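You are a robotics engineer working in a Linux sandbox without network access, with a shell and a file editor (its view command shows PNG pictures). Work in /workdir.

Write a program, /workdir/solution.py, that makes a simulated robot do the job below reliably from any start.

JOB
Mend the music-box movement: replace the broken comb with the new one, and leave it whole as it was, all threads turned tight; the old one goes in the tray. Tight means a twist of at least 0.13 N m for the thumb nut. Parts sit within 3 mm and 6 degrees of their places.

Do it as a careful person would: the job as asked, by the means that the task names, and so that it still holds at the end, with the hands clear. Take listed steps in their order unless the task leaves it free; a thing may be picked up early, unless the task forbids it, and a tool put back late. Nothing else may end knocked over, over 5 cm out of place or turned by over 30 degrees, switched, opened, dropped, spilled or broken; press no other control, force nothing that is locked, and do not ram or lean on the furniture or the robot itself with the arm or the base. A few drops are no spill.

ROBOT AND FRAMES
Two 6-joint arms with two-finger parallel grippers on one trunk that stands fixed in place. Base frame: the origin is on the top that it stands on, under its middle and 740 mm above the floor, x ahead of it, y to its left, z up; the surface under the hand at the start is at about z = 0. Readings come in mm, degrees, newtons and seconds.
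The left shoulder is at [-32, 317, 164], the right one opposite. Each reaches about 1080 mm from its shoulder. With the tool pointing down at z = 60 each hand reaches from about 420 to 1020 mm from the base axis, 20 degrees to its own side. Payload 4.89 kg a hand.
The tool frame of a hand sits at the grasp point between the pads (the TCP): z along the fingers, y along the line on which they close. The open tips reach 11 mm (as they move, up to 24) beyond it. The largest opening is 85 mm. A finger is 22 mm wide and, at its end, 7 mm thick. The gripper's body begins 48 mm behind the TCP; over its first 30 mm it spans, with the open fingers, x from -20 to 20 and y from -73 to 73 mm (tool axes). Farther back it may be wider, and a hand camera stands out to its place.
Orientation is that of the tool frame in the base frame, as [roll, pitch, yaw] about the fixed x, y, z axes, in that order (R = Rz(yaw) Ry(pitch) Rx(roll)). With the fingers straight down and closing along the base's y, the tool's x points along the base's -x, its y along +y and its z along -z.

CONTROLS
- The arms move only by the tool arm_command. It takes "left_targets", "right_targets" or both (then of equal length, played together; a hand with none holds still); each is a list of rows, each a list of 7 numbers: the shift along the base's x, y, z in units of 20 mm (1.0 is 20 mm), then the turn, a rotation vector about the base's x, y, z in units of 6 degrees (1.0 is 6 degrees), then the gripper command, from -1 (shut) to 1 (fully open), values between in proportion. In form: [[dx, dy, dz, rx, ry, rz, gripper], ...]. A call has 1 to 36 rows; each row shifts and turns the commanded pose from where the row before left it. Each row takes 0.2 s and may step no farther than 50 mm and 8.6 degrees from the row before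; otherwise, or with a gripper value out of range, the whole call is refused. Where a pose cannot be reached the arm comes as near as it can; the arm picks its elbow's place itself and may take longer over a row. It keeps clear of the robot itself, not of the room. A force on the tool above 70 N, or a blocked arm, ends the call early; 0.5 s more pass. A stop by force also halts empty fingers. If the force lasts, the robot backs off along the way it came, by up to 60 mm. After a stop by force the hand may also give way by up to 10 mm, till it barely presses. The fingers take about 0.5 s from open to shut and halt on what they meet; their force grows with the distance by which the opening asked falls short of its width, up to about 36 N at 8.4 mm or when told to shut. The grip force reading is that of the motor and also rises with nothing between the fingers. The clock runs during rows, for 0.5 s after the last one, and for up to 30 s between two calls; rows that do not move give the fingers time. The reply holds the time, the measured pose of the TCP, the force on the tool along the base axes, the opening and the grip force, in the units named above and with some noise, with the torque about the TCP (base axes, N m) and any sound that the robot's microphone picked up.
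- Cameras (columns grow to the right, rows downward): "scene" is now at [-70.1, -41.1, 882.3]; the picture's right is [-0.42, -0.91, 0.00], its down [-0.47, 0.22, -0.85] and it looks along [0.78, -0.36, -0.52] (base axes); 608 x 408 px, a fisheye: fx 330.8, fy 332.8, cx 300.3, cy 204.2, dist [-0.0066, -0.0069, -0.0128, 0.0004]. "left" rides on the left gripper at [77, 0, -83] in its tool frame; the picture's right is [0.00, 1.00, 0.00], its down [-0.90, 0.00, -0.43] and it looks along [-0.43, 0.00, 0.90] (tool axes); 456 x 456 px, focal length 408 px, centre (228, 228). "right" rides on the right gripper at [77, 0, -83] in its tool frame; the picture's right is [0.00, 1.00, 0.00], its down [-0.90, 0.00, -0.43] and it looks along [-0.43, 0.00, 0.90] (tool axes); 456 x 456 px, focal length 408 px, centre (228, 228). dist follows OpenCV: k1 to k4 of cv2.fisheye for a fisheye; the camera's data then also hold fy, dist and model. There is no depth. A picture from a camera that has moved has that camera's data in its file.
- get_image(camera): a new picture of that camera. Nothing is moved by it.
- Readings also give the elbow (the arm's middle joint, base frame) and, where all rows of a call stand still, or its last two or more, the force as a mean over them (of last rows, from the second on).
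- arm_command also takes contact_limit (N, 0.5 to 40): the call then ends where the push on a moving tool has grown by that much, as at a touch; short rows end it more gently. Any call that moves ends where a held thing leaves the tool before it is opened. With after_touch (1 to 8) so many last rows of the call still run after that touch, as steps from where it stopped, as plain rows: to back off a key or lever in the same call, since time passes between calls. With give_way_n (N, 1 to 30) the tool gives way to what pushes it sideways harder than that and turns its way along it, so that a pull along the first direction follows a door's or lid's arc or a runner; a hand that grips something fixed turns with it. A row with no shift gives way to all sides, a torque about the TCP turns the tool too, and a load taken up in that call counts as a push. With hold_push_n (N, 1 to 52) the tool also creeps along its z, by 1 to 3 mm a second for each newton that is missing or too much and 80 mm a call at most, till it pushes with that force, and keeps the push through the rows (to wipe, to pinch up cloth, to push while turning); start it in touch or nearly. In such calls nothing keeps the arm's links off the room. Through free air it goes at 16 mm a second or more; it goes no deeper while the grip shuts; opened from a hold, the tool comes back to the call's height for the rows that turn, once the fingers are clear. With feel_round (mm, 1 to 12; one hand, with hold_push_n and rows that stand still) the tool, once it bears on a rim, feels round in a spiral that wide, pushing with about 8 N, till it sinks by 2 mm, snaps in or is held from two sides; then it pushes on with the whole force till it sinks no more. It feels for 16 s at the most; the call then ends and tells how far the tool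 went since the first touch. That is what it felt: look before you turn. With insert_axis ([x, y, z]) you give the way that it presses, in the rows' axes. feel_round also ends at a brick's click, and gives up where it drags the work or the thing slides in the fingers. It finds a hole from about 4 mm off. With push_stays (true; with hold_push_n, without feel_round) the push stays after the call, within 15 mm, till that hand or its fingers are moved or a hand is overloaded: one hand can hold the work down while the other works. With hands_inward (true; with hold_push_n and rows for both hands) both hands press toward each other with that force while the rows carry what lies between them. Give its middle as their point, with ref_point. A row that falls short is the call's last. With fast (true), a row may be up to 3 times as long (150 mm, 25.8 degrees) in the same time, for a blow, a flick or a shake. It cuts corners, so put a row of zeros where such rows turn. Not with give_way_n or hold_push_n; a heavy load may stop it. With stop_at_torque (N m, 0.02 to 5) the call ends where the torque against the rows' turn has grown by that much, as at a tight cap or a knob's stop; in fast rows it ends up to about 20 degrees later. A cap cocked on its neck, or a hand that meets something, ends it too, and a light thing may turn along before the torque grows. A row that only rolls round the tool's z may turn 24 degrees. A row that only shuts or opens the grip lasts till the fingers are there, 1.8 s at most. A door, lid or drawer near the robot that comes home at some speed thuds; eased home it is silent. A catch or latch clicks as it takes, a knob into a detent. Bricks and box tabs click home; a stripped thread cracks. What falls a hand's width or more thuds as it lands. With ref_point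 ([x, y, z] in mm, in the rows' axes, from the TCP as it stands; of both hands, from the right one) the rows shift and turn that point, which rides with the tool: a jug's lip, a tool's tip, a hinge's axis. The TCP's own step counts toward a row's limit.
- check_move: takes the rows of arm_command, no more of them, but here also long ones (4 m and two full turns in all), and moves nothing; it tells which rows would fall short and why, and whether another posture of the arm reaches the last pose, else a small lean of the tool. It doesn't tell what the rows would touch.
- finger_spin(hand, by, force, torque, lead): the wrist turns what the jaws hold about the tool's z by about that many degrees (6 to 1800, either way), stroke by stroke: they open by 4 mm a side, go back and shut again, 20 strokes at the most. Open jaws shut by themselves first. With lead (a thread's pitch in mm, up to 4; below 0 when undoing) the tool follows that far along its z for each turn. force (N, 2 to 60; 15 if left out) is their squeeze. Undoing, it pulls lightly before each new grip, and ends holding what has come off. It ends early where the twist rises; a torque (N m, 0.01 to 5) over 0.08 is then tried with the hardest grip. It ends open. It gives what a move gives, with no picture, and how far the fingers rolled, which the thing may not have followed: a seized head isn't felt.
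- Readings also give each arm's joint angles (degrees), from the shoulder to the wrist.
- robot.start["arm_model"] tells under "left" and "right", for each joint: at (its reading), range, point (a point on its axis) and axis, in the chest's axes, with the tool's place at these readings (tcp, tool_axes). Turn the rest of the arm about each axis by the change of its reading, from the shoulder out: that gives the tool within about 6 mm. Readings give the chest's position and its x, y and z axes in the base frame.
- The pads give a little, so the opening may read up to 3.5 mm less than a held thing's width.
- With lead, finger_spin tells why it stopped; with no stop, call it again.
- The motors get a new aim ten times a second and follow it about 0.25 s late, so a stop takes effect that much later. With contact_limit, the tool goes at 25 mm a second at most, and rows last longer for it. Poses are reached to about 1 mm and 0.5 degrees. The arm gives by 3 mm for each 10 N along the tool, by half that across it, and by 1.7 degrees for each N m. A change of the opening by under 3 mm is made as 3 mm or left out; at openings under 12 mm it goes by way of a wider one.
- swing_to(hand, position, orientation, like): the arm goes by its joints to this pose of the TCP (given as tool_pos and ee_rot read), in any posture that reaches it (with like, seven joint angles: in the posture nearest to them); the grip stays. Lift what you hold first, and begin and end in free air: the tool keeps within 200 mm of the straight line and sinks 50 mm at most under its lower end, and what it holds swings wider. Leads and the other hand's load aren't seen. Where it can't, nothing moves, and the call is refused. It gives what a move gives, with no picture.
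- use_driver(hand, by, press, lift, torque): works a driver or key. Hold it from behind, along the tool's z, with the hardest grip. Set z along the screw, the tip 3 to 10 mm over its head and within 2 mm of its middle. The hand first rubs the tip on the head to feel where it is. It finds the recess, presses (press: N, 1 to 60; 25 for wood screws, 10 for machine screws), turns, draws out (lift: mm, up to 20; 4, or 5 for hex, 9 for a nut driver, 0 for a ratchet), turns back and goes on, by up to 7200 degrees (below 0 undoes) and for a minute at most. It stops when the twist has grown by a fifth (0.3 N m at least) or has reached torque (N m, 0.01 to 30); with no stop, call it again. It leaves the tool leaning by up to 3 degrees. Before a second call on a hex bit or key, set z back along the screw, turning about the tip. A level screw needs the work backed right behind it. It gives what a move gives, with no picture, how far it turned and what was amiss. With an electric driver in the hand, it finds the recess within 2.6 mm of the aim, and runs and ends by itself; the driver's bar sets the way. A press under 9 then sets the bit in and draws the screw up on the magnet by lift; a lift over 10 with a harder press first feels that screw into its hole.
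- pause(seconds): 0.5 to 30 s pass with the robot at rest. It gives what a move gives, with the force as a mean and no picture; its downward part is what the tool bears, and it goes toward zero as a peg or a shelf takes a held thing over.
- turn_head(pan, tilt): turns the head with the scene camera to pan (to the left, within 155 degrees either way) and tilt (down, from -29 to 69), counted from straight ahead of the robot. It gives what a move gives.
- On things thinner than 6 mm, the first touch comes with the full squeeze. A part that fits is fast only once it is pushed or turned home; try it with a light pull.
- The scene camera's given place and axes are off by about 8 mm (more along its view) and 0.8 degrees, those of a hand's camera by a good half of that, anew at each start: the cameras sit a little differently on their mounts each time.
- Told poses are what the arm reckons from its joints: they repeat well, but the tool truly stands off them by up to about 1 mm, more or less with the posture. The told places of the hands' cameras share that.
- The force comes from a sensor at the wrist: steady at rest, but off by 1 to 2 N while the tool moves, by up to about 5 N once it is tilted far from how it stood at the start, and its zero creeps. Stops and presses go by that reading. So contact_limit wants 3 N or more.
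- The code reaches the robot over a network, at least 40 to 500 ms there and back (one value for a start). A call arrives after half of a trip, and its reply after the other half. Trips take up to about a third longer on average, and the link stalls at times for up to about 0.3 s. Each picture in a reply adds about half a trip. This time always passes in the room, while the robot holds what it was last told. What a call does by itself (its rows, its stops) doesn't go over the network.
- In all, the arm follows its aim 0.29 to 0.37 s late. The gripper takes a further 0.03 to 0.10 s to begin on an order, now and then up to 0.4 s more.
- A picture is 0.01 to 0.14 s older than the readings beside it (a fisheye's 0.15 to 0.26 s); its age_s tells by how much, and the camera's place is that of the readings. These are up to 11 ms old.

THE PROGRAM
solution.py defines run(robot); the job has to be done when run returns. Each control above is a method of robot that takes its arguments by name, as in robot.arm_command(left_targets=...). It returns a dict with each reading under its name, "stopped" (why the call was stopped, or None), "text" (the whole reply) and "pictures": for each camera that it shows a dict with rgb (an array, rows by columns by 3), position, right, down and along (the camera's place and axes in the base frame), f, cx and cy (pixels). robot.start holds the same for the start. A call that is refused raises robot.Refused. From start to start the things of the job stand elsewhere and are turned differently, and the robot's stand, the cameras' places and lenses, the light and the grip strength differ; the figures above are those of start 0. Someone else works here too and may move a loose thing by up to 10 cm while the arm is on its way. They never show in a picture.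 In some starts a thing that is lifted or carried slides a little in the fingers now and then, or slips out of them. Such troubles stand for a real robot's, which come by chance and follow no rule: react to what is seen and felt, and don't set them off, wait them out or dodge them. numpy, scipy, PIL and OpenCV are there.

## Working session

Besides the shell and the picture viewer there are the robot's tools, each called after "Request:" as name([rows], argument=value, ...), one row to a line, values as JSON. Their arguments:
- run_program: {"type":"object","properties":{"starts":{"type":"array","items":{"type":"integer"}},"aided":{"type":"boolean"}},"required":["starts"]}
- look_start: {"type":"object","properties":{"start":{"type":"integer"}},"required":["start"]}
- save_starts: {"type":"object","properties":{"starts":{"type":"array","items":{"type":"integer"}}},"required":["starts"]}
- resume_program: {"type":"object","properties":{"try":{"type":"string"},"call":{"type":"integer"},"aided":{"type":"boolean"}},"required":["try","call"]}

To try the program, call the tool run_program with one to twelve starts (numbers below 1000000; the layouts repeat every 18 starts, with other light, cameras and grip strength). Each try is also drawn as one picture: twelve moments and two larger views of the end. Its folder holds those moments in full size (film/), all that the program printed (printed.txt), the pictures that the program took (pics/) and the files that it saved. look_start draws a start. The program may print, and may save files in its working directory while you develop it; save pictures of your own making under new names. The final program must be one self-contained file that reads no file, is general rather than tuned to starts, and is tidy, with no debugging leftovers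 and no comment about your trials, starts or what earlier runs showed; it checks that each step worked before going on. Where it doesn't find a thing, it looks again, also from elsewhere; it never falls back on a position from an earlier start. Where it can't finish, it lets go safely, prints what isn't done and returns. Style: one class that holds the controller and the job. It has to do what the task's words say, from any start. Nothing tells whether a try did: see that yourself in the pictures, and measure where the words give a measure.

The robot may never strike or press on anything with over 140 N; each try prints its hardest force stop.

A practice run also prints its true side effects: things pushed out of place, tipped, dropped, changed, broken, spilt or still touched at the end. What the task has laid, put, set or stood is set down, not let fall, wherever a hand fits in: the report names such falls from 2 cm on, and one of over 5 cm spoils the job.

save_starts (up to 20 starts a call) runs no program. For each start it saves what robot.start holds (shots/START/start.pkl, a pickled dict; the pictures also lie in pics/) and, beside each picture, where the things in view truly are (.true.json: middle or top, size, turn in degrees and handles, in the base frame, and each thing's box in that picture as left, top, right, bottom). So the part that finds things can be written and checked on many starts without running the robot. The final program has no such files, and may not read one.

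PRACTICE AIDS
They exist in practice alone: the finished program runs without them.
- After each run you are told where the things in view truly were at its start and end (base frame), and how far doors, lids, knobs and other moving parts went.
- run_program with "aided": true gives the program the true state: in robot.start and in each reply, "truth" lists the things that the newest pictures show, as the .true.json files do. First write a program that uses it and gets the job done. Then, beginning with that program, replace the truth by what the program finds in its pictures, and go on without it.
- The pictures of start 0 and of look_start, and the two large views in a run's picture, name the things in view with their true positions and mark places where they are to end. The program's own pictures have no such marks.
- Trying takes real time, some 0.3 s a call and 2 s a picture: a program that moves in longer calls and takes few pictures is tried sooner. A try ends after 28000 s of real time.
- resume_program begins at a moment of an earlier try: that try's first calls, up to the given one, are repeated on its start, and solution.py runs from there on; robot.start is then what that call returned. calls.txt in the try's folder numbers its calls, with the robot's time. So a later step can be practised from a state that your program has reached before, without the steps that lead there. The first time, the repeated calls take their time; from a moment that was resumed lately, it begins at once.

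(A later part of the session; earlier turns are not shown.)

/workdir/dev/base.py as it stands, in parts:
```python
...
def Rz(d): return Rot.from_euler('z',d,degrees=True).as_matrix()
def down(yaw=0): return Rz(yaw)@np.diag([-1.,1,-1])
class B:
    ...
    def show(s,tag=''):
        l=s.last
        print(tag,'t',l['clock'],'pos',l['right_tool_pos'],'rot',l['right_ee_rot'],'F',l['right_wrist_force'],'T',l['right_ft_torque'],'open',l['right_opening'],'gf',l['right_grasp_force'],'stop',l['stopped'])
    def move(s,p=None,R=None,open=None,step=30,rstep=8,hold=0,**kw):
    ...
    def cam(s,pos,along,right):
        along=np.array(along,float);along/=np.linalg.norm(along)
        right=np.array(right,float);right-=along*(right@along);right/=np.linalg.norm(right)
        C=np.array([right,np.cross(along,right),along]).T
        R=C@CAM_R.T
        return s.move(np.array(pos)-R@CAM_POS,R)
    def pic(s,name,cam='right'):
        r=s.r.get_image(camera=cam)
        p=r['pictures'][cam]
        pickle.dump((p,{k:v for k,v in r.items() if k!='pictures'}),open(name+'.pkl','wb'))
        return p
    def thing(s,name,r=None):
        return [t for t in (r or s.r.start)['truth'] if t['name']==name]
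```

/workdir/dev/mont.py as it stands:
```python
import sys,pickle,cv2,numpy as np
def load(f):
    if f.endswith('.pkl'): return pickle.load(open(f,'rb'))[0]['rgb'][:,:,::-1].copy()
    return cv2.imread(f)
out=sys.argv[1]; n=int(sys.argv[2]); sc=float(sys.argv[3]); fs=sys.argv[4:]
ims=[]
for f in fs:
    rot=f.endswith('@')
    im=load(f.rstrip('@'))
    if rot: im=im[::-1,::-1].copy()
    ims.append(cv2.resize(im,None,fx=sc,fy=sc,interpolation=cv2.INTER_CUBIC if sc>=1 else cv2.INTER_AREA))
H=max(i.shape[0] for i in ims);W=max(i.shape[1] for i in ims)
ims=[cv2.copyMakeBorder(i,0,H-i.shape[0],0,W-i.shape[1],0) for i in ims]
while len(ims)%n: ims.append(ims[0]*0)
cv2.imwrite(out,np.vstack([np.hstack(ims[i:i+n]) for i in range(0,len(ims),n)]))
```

Request:
resume_program(try="004_start1", call=71, aided=true)

```text
start 1: the program ran to its end; ended at 552 s after 55 calls; force stops 0; side effects: none; picture: runs/005_start1/film.png
truly, at the start (base frame, mm): music box movement middle [583.0, -421.0, 31.0], turned -48.0 degrees; new comb middle [389.0, -414.0, 16.0], turned -34.0 degrees; clamp bar middle [549.0, -425.0, 48.0], turned -48.0 degrees; dust cover middle [583.0, -421.0, 61.0], turned -48.0 degrees; thumb nut middle [531.0, -405.0, 61.0], turned -48.0 degrees; thumb nut middle [567.0, -445.0, 61.0], turned -48.0 degrees; broken comb middle [558.0, -417.0, 40.0], turned -48.0 degrees; scrap top [825.0, -325.0, 4.0], turned 0.0 degrees; music box leaflet middle [716.0, -124.0, 133.0], turned 0.0 degrees; cone holder middle [644.0, 54.0, 20.0], turned 180.0 degrees; cone cup middle [535.0, 49.0, 6.0], turned 180.0 degrees; cone holder middle [632.0, 127.0, 20.0], turned 180.0 degrees; cone cup middle [530.0, 137.0, 6.0], turned 180.0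 degrees; comb rest middle [389.0, -415.0, 6.0], turned -34.0 degrees; thread stand leaflet middle [280.0, -134.0, 133.0], turned 180.0 degrees; cone holder middle [620.0, 200.0, 20.0], turned 180.0 degrees
truly, at the end (base frame, mm): music box movement middle [581.0, -421.0, 31.0], turned -49.0 degrees; new comb middle [389.0, -414.0, 16.0], turned -34.0 degrees; dust cover middle [800.0, -489.0, 39.0], turned 0.0 degrees; thumb nut middle [520.0, -530.0, 8.0], turned -84.0 degrees; broken comb middle [555.0, -416.0, 40.0], turned -48.0 degrees; scrap top [825.0, -325.0, 4.0], turned 0.0 degrees; tray middle [825.0, -325.0, 11.0], turned 0.0 degrees; music box leaflet middle [716.0, -124.0, 133.0], turned 0.0 degrees; cone holder middle [644.0, 54.0, 20.0], turned 180.0 degrees; cone cup middle [535.0, 49.0, 6.0], turned 180.0 degrees; cone holder middle [632.0, 127.0, 20.0], turned 180.0 degrees; cone cup middle [530.0, 137.0, 6.0], turned 180.0 degrees; thread stand leaflet middle [280.0, -134.0, 133.0], turned 180.0 degrees; cone holder middle [620.0, 200.0, 20.0], turned 180.0 degrees; thread guide middle [739.0, 143.0, 11.0], turned -155.0 degrees; cone cup middle [525.0, 225.0, 6.0], turned 180.0 degrees
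': [520.0, -530.0, 8.0], 'size': [22.0, 22.0, 16.0], 'yaw': -84.0, 'tilt': 0, 'foot_top_z': [0.0, 16.0]}, {'name': 'thumb nut', 'centre': [565.0, -444.0, 63.0], 'size': [22.0, 22.0, 16.0], 'yaw': -48.0, 'tilt': 0, 'foot_top_z': [55.0, 71.0]}]
spin t 450.9 pos [564.5, -444.9, 83.2] rot [179.8, -0.3, -48.2] F [-0.2, 0.8, -0.4] T [-0.12, -0.03, 0.01] open 32.4 gf 0.2 stop None
    ['fingers rolled: -810.0', 'strokes: 6']
[{'name': 'thumb nut', 'centre': [520.0, -530.0, 8.0], 'size': [22.0, 22.0, 16.0], 'yaw': -84.0, 'tilt': 0, 'foot_top_z': [0.0, 16.0]}, {'name': 'thumb nut', 'centre': [564.0, -444.0, 64.0], 'size': [22.0, 22.0, 16.0], 'yaw': 41.0, 'tilt': 0, 'foot_top_z': [56.0, 72.0]}]
spin t 510.3 pos [563.9, -444.5, 90.0] rot [-179.8, -0.6, -48.1] F [-0.2, -0.6, -0.9] T [0.09, -0.06, -0.02] open 22.0 gf 42.6 stop it has come off its thread and is still held
    ['fingers rolled: -720.0', 'strokes: 5', 'stopped: it has come off its thread and is still held']
[{'name': 'thumb nut', 'centre': [520.0, -530.0, 8.0], 'size': [22.0, 22.0, 16.0], 'yaw': -84.0, 'tilt': 0, 'foot_top_z': [0.0, 16.0]}, {'name': 'thumb nut', 'centre': [564.0, -444.0, 70.0], 'size': [22.0, 22.0, 16.0], 'yaw': 41.0, 'tilt': 0, 'foot_top_z': [62.0, 78.0]}]
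lift t 513.1 pos [563.9, -444.4, 121.2] rot [-179.8, -0.6, -48.1] F [-0.9, 0.8, -0.6] T [-0.09, -0.12, 0.0] open 22.0 gf 42.3 stop None
down t 521.8 pos [471.2, -529.7, 27.8] rot [179.8, 0.1, -179.9] F [0.4, -0.2, 0.5] T [0.02, 0.02, 0.02] open 22.0 gf 42.8 stop stopped in row 10 (right hand): the force on the tool changed by as much as was asked; the commanded pose now lies on the row's line, as far along as the tool got
 t 530.3 pos [548.6, -425.2, 69.8] rot [-179.7, -0.1, 132.2] F [-0.7, 0.2, 0.4] T [-0.03, -0.11, 0.0] open 27.5 gf 0.0 stop None
grip t 532.5 pos [548.4, -425.5, 69.9] rot [-179.6, -0.1, 132.1] F [-2.7, -1.7, 0.2] T [-0.03, -0.11, -0.08] open 16.0 gf 42.7 stop None
lift t 535.7 pos [548.4, -425.0, 99.9] rot [-179.7, -0.1, 132.2] F [-0.5, 0.3, -2.4] T [-0.03, -0.06, -0.03] open 16.0 gf 42.7 stop None
down t 543.5 pos [389.9, -520.5, 25.8] rot [-179.6, 0.0, -180.0] F [-0.5, 0.2, -0.4] T [-0.06, -0.06, 0.03] open 16.0 gf 43.6 stop stopped in row 10 (right hand): the force on the tool changed by as much as was asked; the commanded pose now lies on the row's line, as far along as the tool got
 t 551.6 pos [548.3, -425.0, 75.4] rot [179.7, -0.1, -138.0] F [-1.0, 0.6, -0.3] T [-0.08, -0.16, -0.01] open 85.1 gf 0.0 stop None
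```

```bash
cd /workdir; d=runs/005_start1; python3 - <<'E'
import re
for l in open('/workdir/runs/005_start1/printed.txt').read().split('\n')[:24]:
    if l.startswith('[{'):
        print('      ',[(t['centre'],t['yaw']) for t in eval(l)])
    else: print(l[:190])
E
python3 dev/mont.py pics/a.png 4 1 $d/n0{b,c0,d,e}.pkl $d/n1{b,d}.pkl $d/bar{1,2,3,4}.pkl $d/old{0,1}.pkl
```

```text
 t 111.9 pos [530.0, -404.2, 119.8] rot [-180.0, 0.1, -138.2] F [-0.2, -0.3, 0.4] T [0.06, -0.03, 0.0] open 35.6 gf 0.1 stop None
 t 113.9 pos [530.1, -404.4, 79.6] rot [-180.0, 0.1, -138.2] F [0.0, 0.6, 0.4] T [-0.11, 0.01, 0.03] open 35.6 gf 0.1 stop None
spin t 175.2 pos [530.9, -404.8, 82.0] rot [179.6, 0.6, -138.4] F [-0.2, 0.3, 0.0] T [-0.04, -0.02, -0.01] open 32.8 gf 0.1 stop None
    ['fingers rolled: -720.0', 'strokes: 6']
       [([530.0, -404.0, 63.0], -48.0), ([567.0, -445.0, 61.0], -48.0)]
spin t 238.3 pos [530.1, -404.6, 83.8] rot [180.0, 0.5, -48.4] F [-1.0, 0.4, -1.1] T [-0.07, -0.14, -0.01] open 32.8 gf 0.1 stop None
    ['fingers rolled: -810.0', 'strokes: 6']
       [([530.0, -404.0, 64.0], 43.0), ([566.0, -444.0, 61.0], -48.0)]
spin t 298.0 pos [529.7, -404.2, 90.3] rot [179.4, 0.2, -48.7] F [-0.9, 0.0, -0.8] T [-0.03, -0.14, 0.0] open 22.0 gf 43.0 stop it has come off its thread and is still held
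    ['fingers rolled: -720.0', 'strokes: 5', 'stopped: it has come off its thread and is still held']
       [([530.0, -404.0, 71.0], 43.0), ([566.0, -444.0, 61.0], -48.0)]
lift t 300.8 pos [529.7, -404.0, 120.7] rot [179.4, 0.3, -48.7] F [-0.5, 0.2, -1.1] T [-0.03, -0.06, -0.02] open 22.0 gf 42.7 stop None
down t 309.6 pos [519.8, -529.6, 27.4] rot [-179.8, 0.2, -179.7] F [-1.2, 0.5, 0.1] T [-0.08, -0.21, 0.0] open 22.0 gf 42.9 stop stopped in row 9 (right hand): the force on the tool changed 
 t 315.9 pos [566.9, -444.9, 119.9] rot [179.9, -0.1, -138.3] F [-0.9, -0.8, -1.0] T [0.12, -0.14, 0.0] open 36.7 gf 0.1 stop None
 t 317.9 pos [566.9, -445.0, 79.6] rot [179.9, -0.1, -138.3] F [-0.6, 0.2, -0.2] T [-0.03, -0.08, 0.0] open 36.7 gf 0.0 stop None
spin t 387.0 pos [565.3, -444.6, 81.4] rot [179.6, -1.0, -138.4] F [-0.6, 0.5, -0.6] T [-0.07, -0.08, 0.0] open 32.4 gf 0.1 stop None
    ['fingers rolled: -720.0', 'strokes: 6']
       [([520.0, -530.0, 8.0], -84.0), ([565.0, -444.0, 63.0], -48.0)]
spin t 450.9 pos [564.5, -444.9, 83.2] rot [179.8, -0.3, -48.2] F [-0.2, 0.8, -0.4] T [-0.12, -0.03, 0.01] open 32.4 gf 0.2 stop None
    ['fingers rolled: -810.0', 'strokes: 6']
       [([520.0, -530.0, 8.0], -84.0), ([564.0, -444.0, 64.0], 41.0)]
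spin t 510.3 pos [563.9, -444.5, 90.0] rot [-179.8, -0.6, -48.1] F [-0.2, -0.6, -0.9] T [0.09, -0.06, -0.02] open 22.0 gf 42.6 stop it has come off its thread and is still held
    ['fingers rolled: -720.0', 'strokes: 5', 'stopped: it has come off its thread and is still held']
       [([520.0, -530.0, 8.0], -84.0), ([564.0, -444.0, 70.0], 41.0)]
```

View /workdir/pics/a.png

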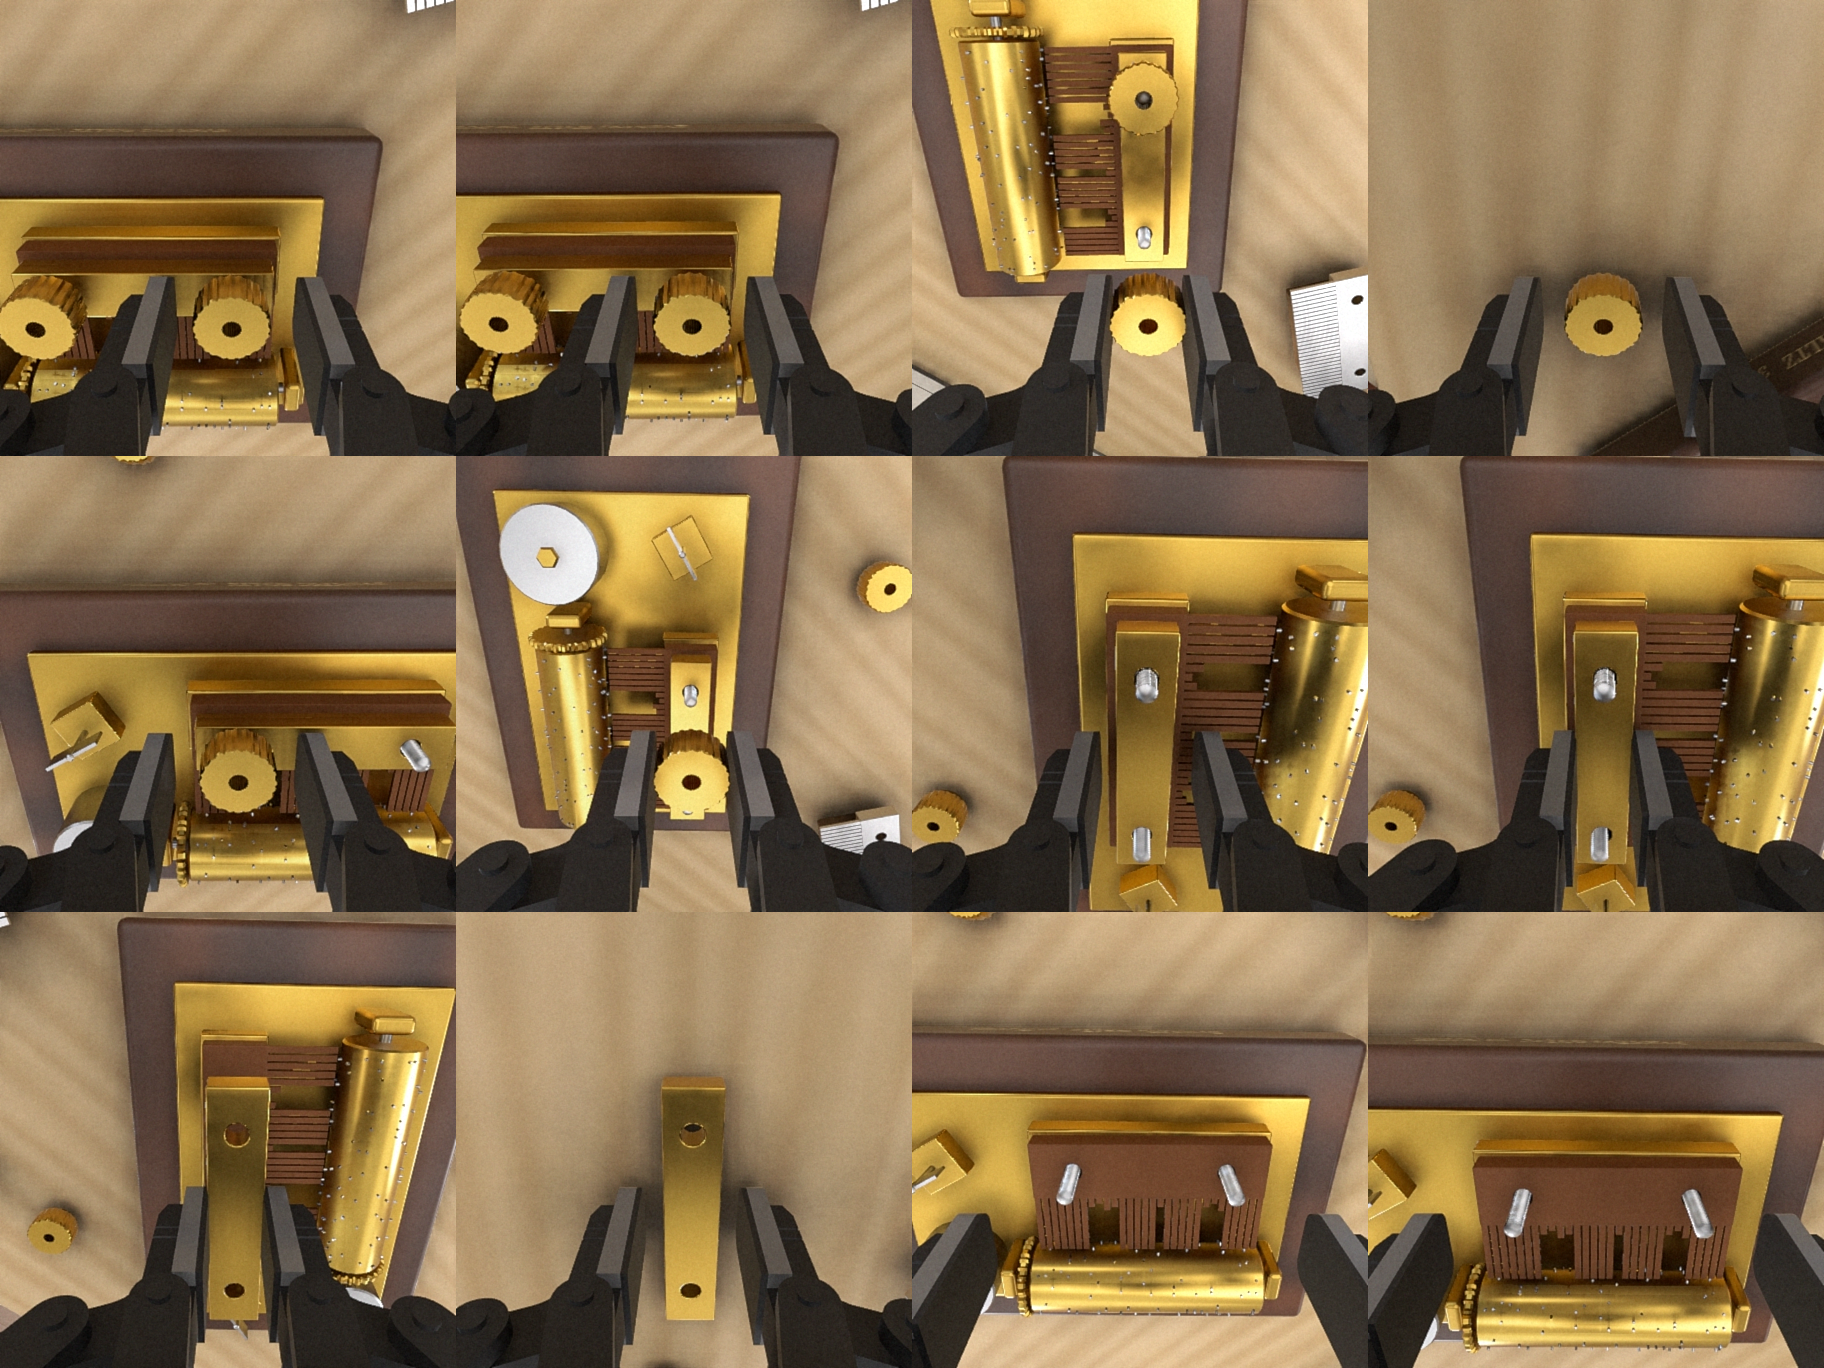

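```bash
cd /workdir; python3 - <<'E'
import pickle,cv2,numpy as np
ims=[]
for w in (85,60,30):
    p=pickle.load(open(f'runs/004_start1/f{w}.pkl','rb'))[0]
    im=p['rgb'][:,:,::-1]
    im=(255*(im/255.)**0.55).astype(np.uint8)
    ims.append(cv2.resize(im[265:456,0:228] ,None,fx=2.8,fy=2.8,interpolation=cv2.INTER_CUBIC))
row2=[]
for s in (3,8,16):
    im=cv2.imread(f'shots/{s}/pics/000_right.png')
    im=(255*(im/255.)**0.55).astype(np.uint8)
    row2.append(cv2.resize(im[265:456,0:228] ,None,fx=2.8,fy=2.8,interpolation=cv2.INTER_CUBIC))
cv2.imwrite('pics/a.png',np.vstack([np.hstack(ims),np.hstack(row2)]))
from scipy.spatial.transform import Rotation as Rot
for s in range(0,18,3):
    d=pickle.load(open(f'shots/{s}/start.pkl','rb'));p=d['pictures']['right']
    R=Rot.from_euler('xyz',d['right_ee_rot'],degrees=True).as_matrix()
    print(s,np.round(R.T@(p['position']-d['right_tool_pos']),1),np.round(R.T@p['along'],4),np.round(R.T@p['right'],4),p['f'],p['cx'],p['cy'],[k for k in p])
E
```

```text
0 [ 74.5  -0.6 -82.6] [-0.4319 -0.001   0.9019] [-9.e-04  1.e+00  7.e-04] 407.7 228.0 228.0 ['position', 'right', 'down', 'along', 'f', 'cx', 'cy', 'age_s', 'rgb']
3 [ 77.   -1.3 -82.8] [-4.306e-01 -6.000e-04  9.025e-01] [0.0014 1.     0.0013] 407.7 228.0 228.0 ['position', 'right', 'down', 'along', 'f', 'cx', 'cy', 'age_s', 'rgb']
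6 [ 75.2  -1.5 -83. ] [-4.302e-01  4.000e-04  9.027e-01] [1.2e-03 1.0e+00 1.0e-04] 407.7 228.0 228.0 ['position', 'right', 'down', 'along', 'f', 'cx', 'cy', 'age_s', 'rgb']
9 [ 78.7   0.4 -82.8] [-4.291e-01  1.000e-04  9.033e-01] [5.e-04 1.e+00 1.e-04] 407.7 228.0 228.0 ['position', 'right', 'down', 'along', 'f', 'cx', 'cy', 'age_s', 'rgb']
12 [ 77.8  -1.3 -82.8] [-4.305e-01 -7.000e-04  9.027e-01] [2.e-04 1.e+00 9.e-04] 407.7 228.0 228.0 ['position', 'right', 'down', 'along', 'f', 'cx', 'cy', 'age_s', 'rgb']
15 [ 78.9  -0.3 -82.8] [-0.4303 -0.001   0.9027] [-2.e-04  1.e+00  9.e-04] 407.7 228.0 228.0 ['position', 'right', 'down', 'along', 'f', 'cx', 'cy', 'age_s', 'rgb']
```

View /workdir/pics/a.png

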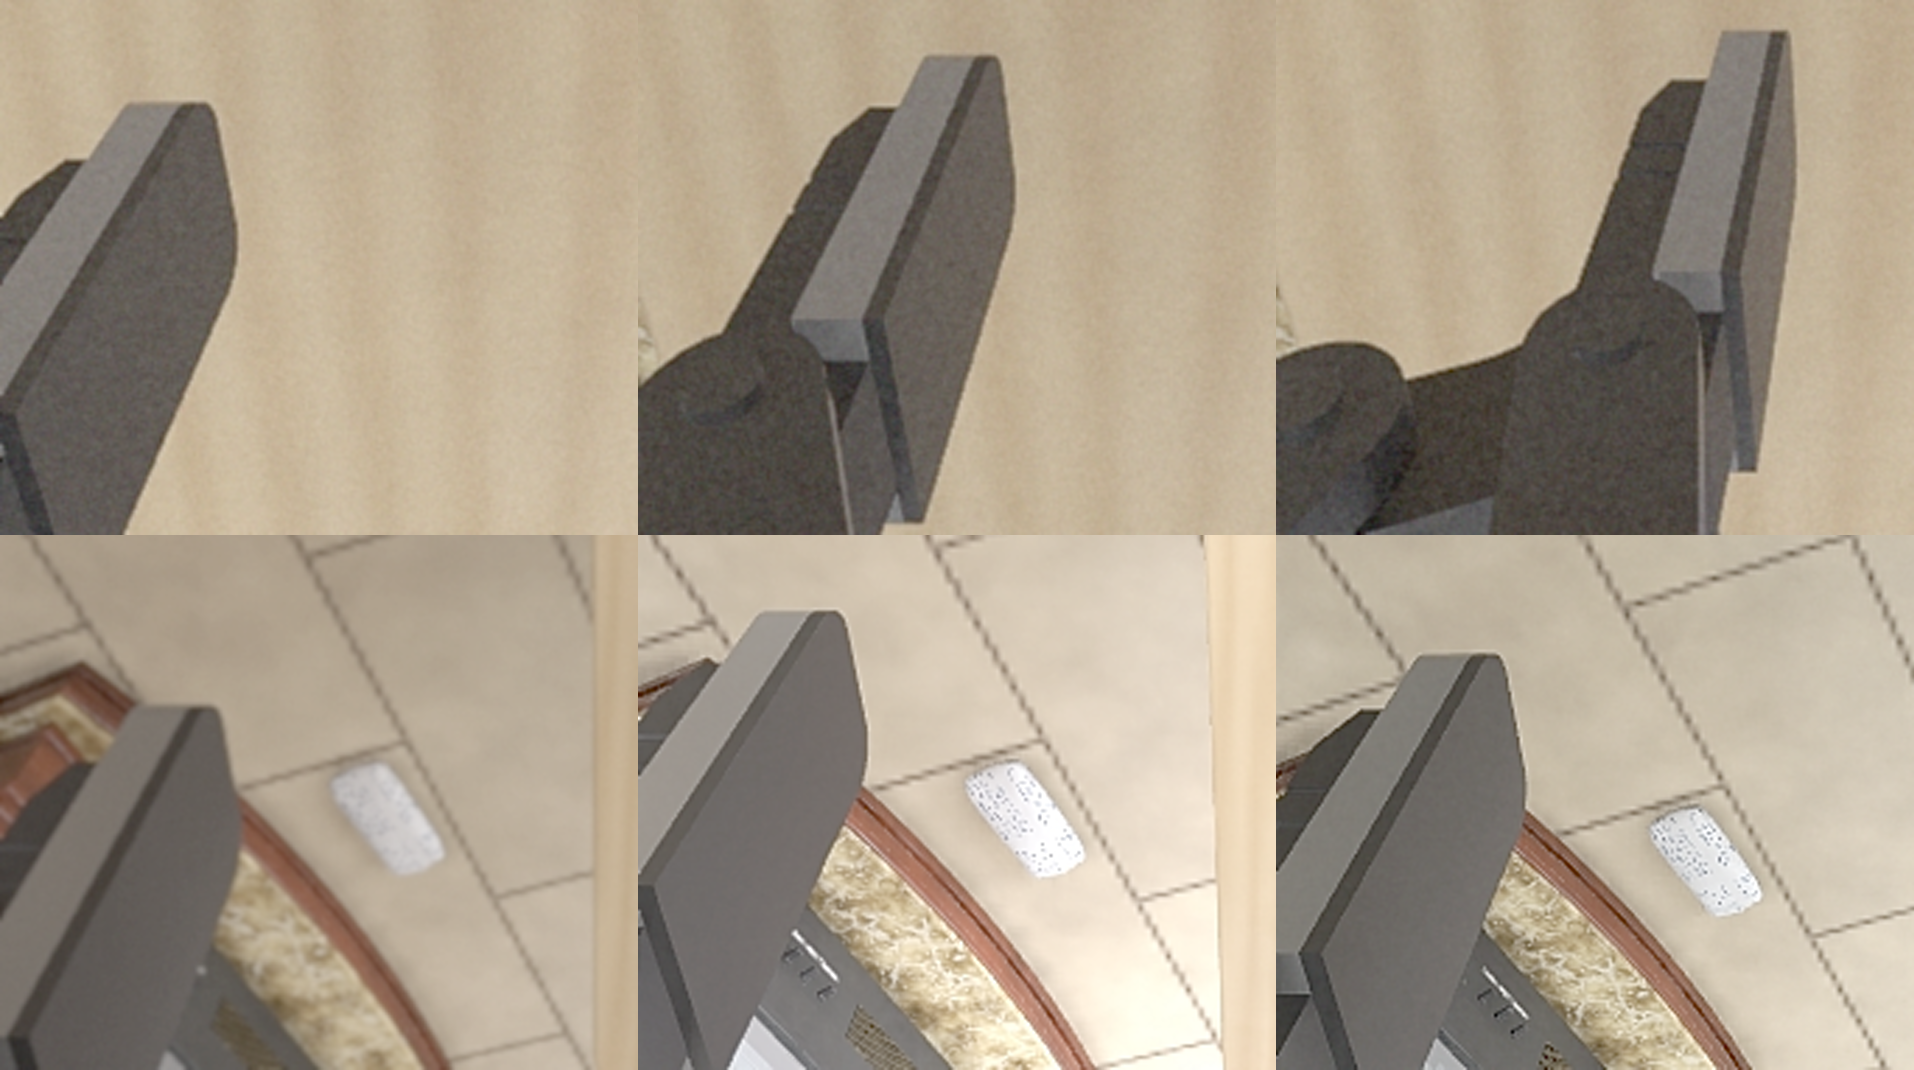

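```bash
cd /workdir; cat > dev/ex4.py <<'E'
def run(robot):
    b=B(robot)
    m=b.thing('music box movement')[0]; c=np.array(m['centre']); yaw=m['yaw']
    n=b.thing('new comb')[0]; q=np.array(n['centre']); qy=n['yaw']
    b.move([b.p[0],b.p[1],max(b.p[2],340)])
    b.move([450,-420,340],down(0),open=85)
    for i,x in enumerate((420,620,820)):
        b.cam([x,-400,500],[0.0,0,-1],[0,1,0]); b.pic(f'sv{i}')
    b.move([600,-420,340],down(0))
    b.cam([c[0],c[1],330],[0,0,-1],Rz(yaw)@[0,1,0]); b.pic('top330')
    b.move([c[0],c[1],150],down(yaw)); b.pic('knob150')
    b.move([q[0],q[1],150],down(qy))
    for a in (-90,0,90,180):
        if a==180: b.move(R=down(qy+135))
        b.move([q[0],q[1],120],down(qy+a)); b.pic(f'c{a}_120')
        b.move([q[0],q[1],50]); b.pic(f'c{a}_50')
    b.move(R=down(qy+90)); 
    b.move([q[0],q[1],120],down(qy))
    b.cam([q[0],q[1],170],[0,0,-1],Rz(qy)@[0,1,0]); b.pic('ctop')
    b.move([q[0],q[1],120],down(qy))
    b.move([300,-470,120],down(0)); b.move([300,-470,60]); b.show()
    for w in (85,60,30):
        b.move(open=w,hold=4); b.pic(f'f{w}')
    b.move([300,-470,35]); b.move([300,-470,0],step=2,contact_limit=4); b.show('touch')
    b.move([300,-470,100])
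E
cat dev/base.py dev/ex4.py > solution.py
```

```text
(no output)
```

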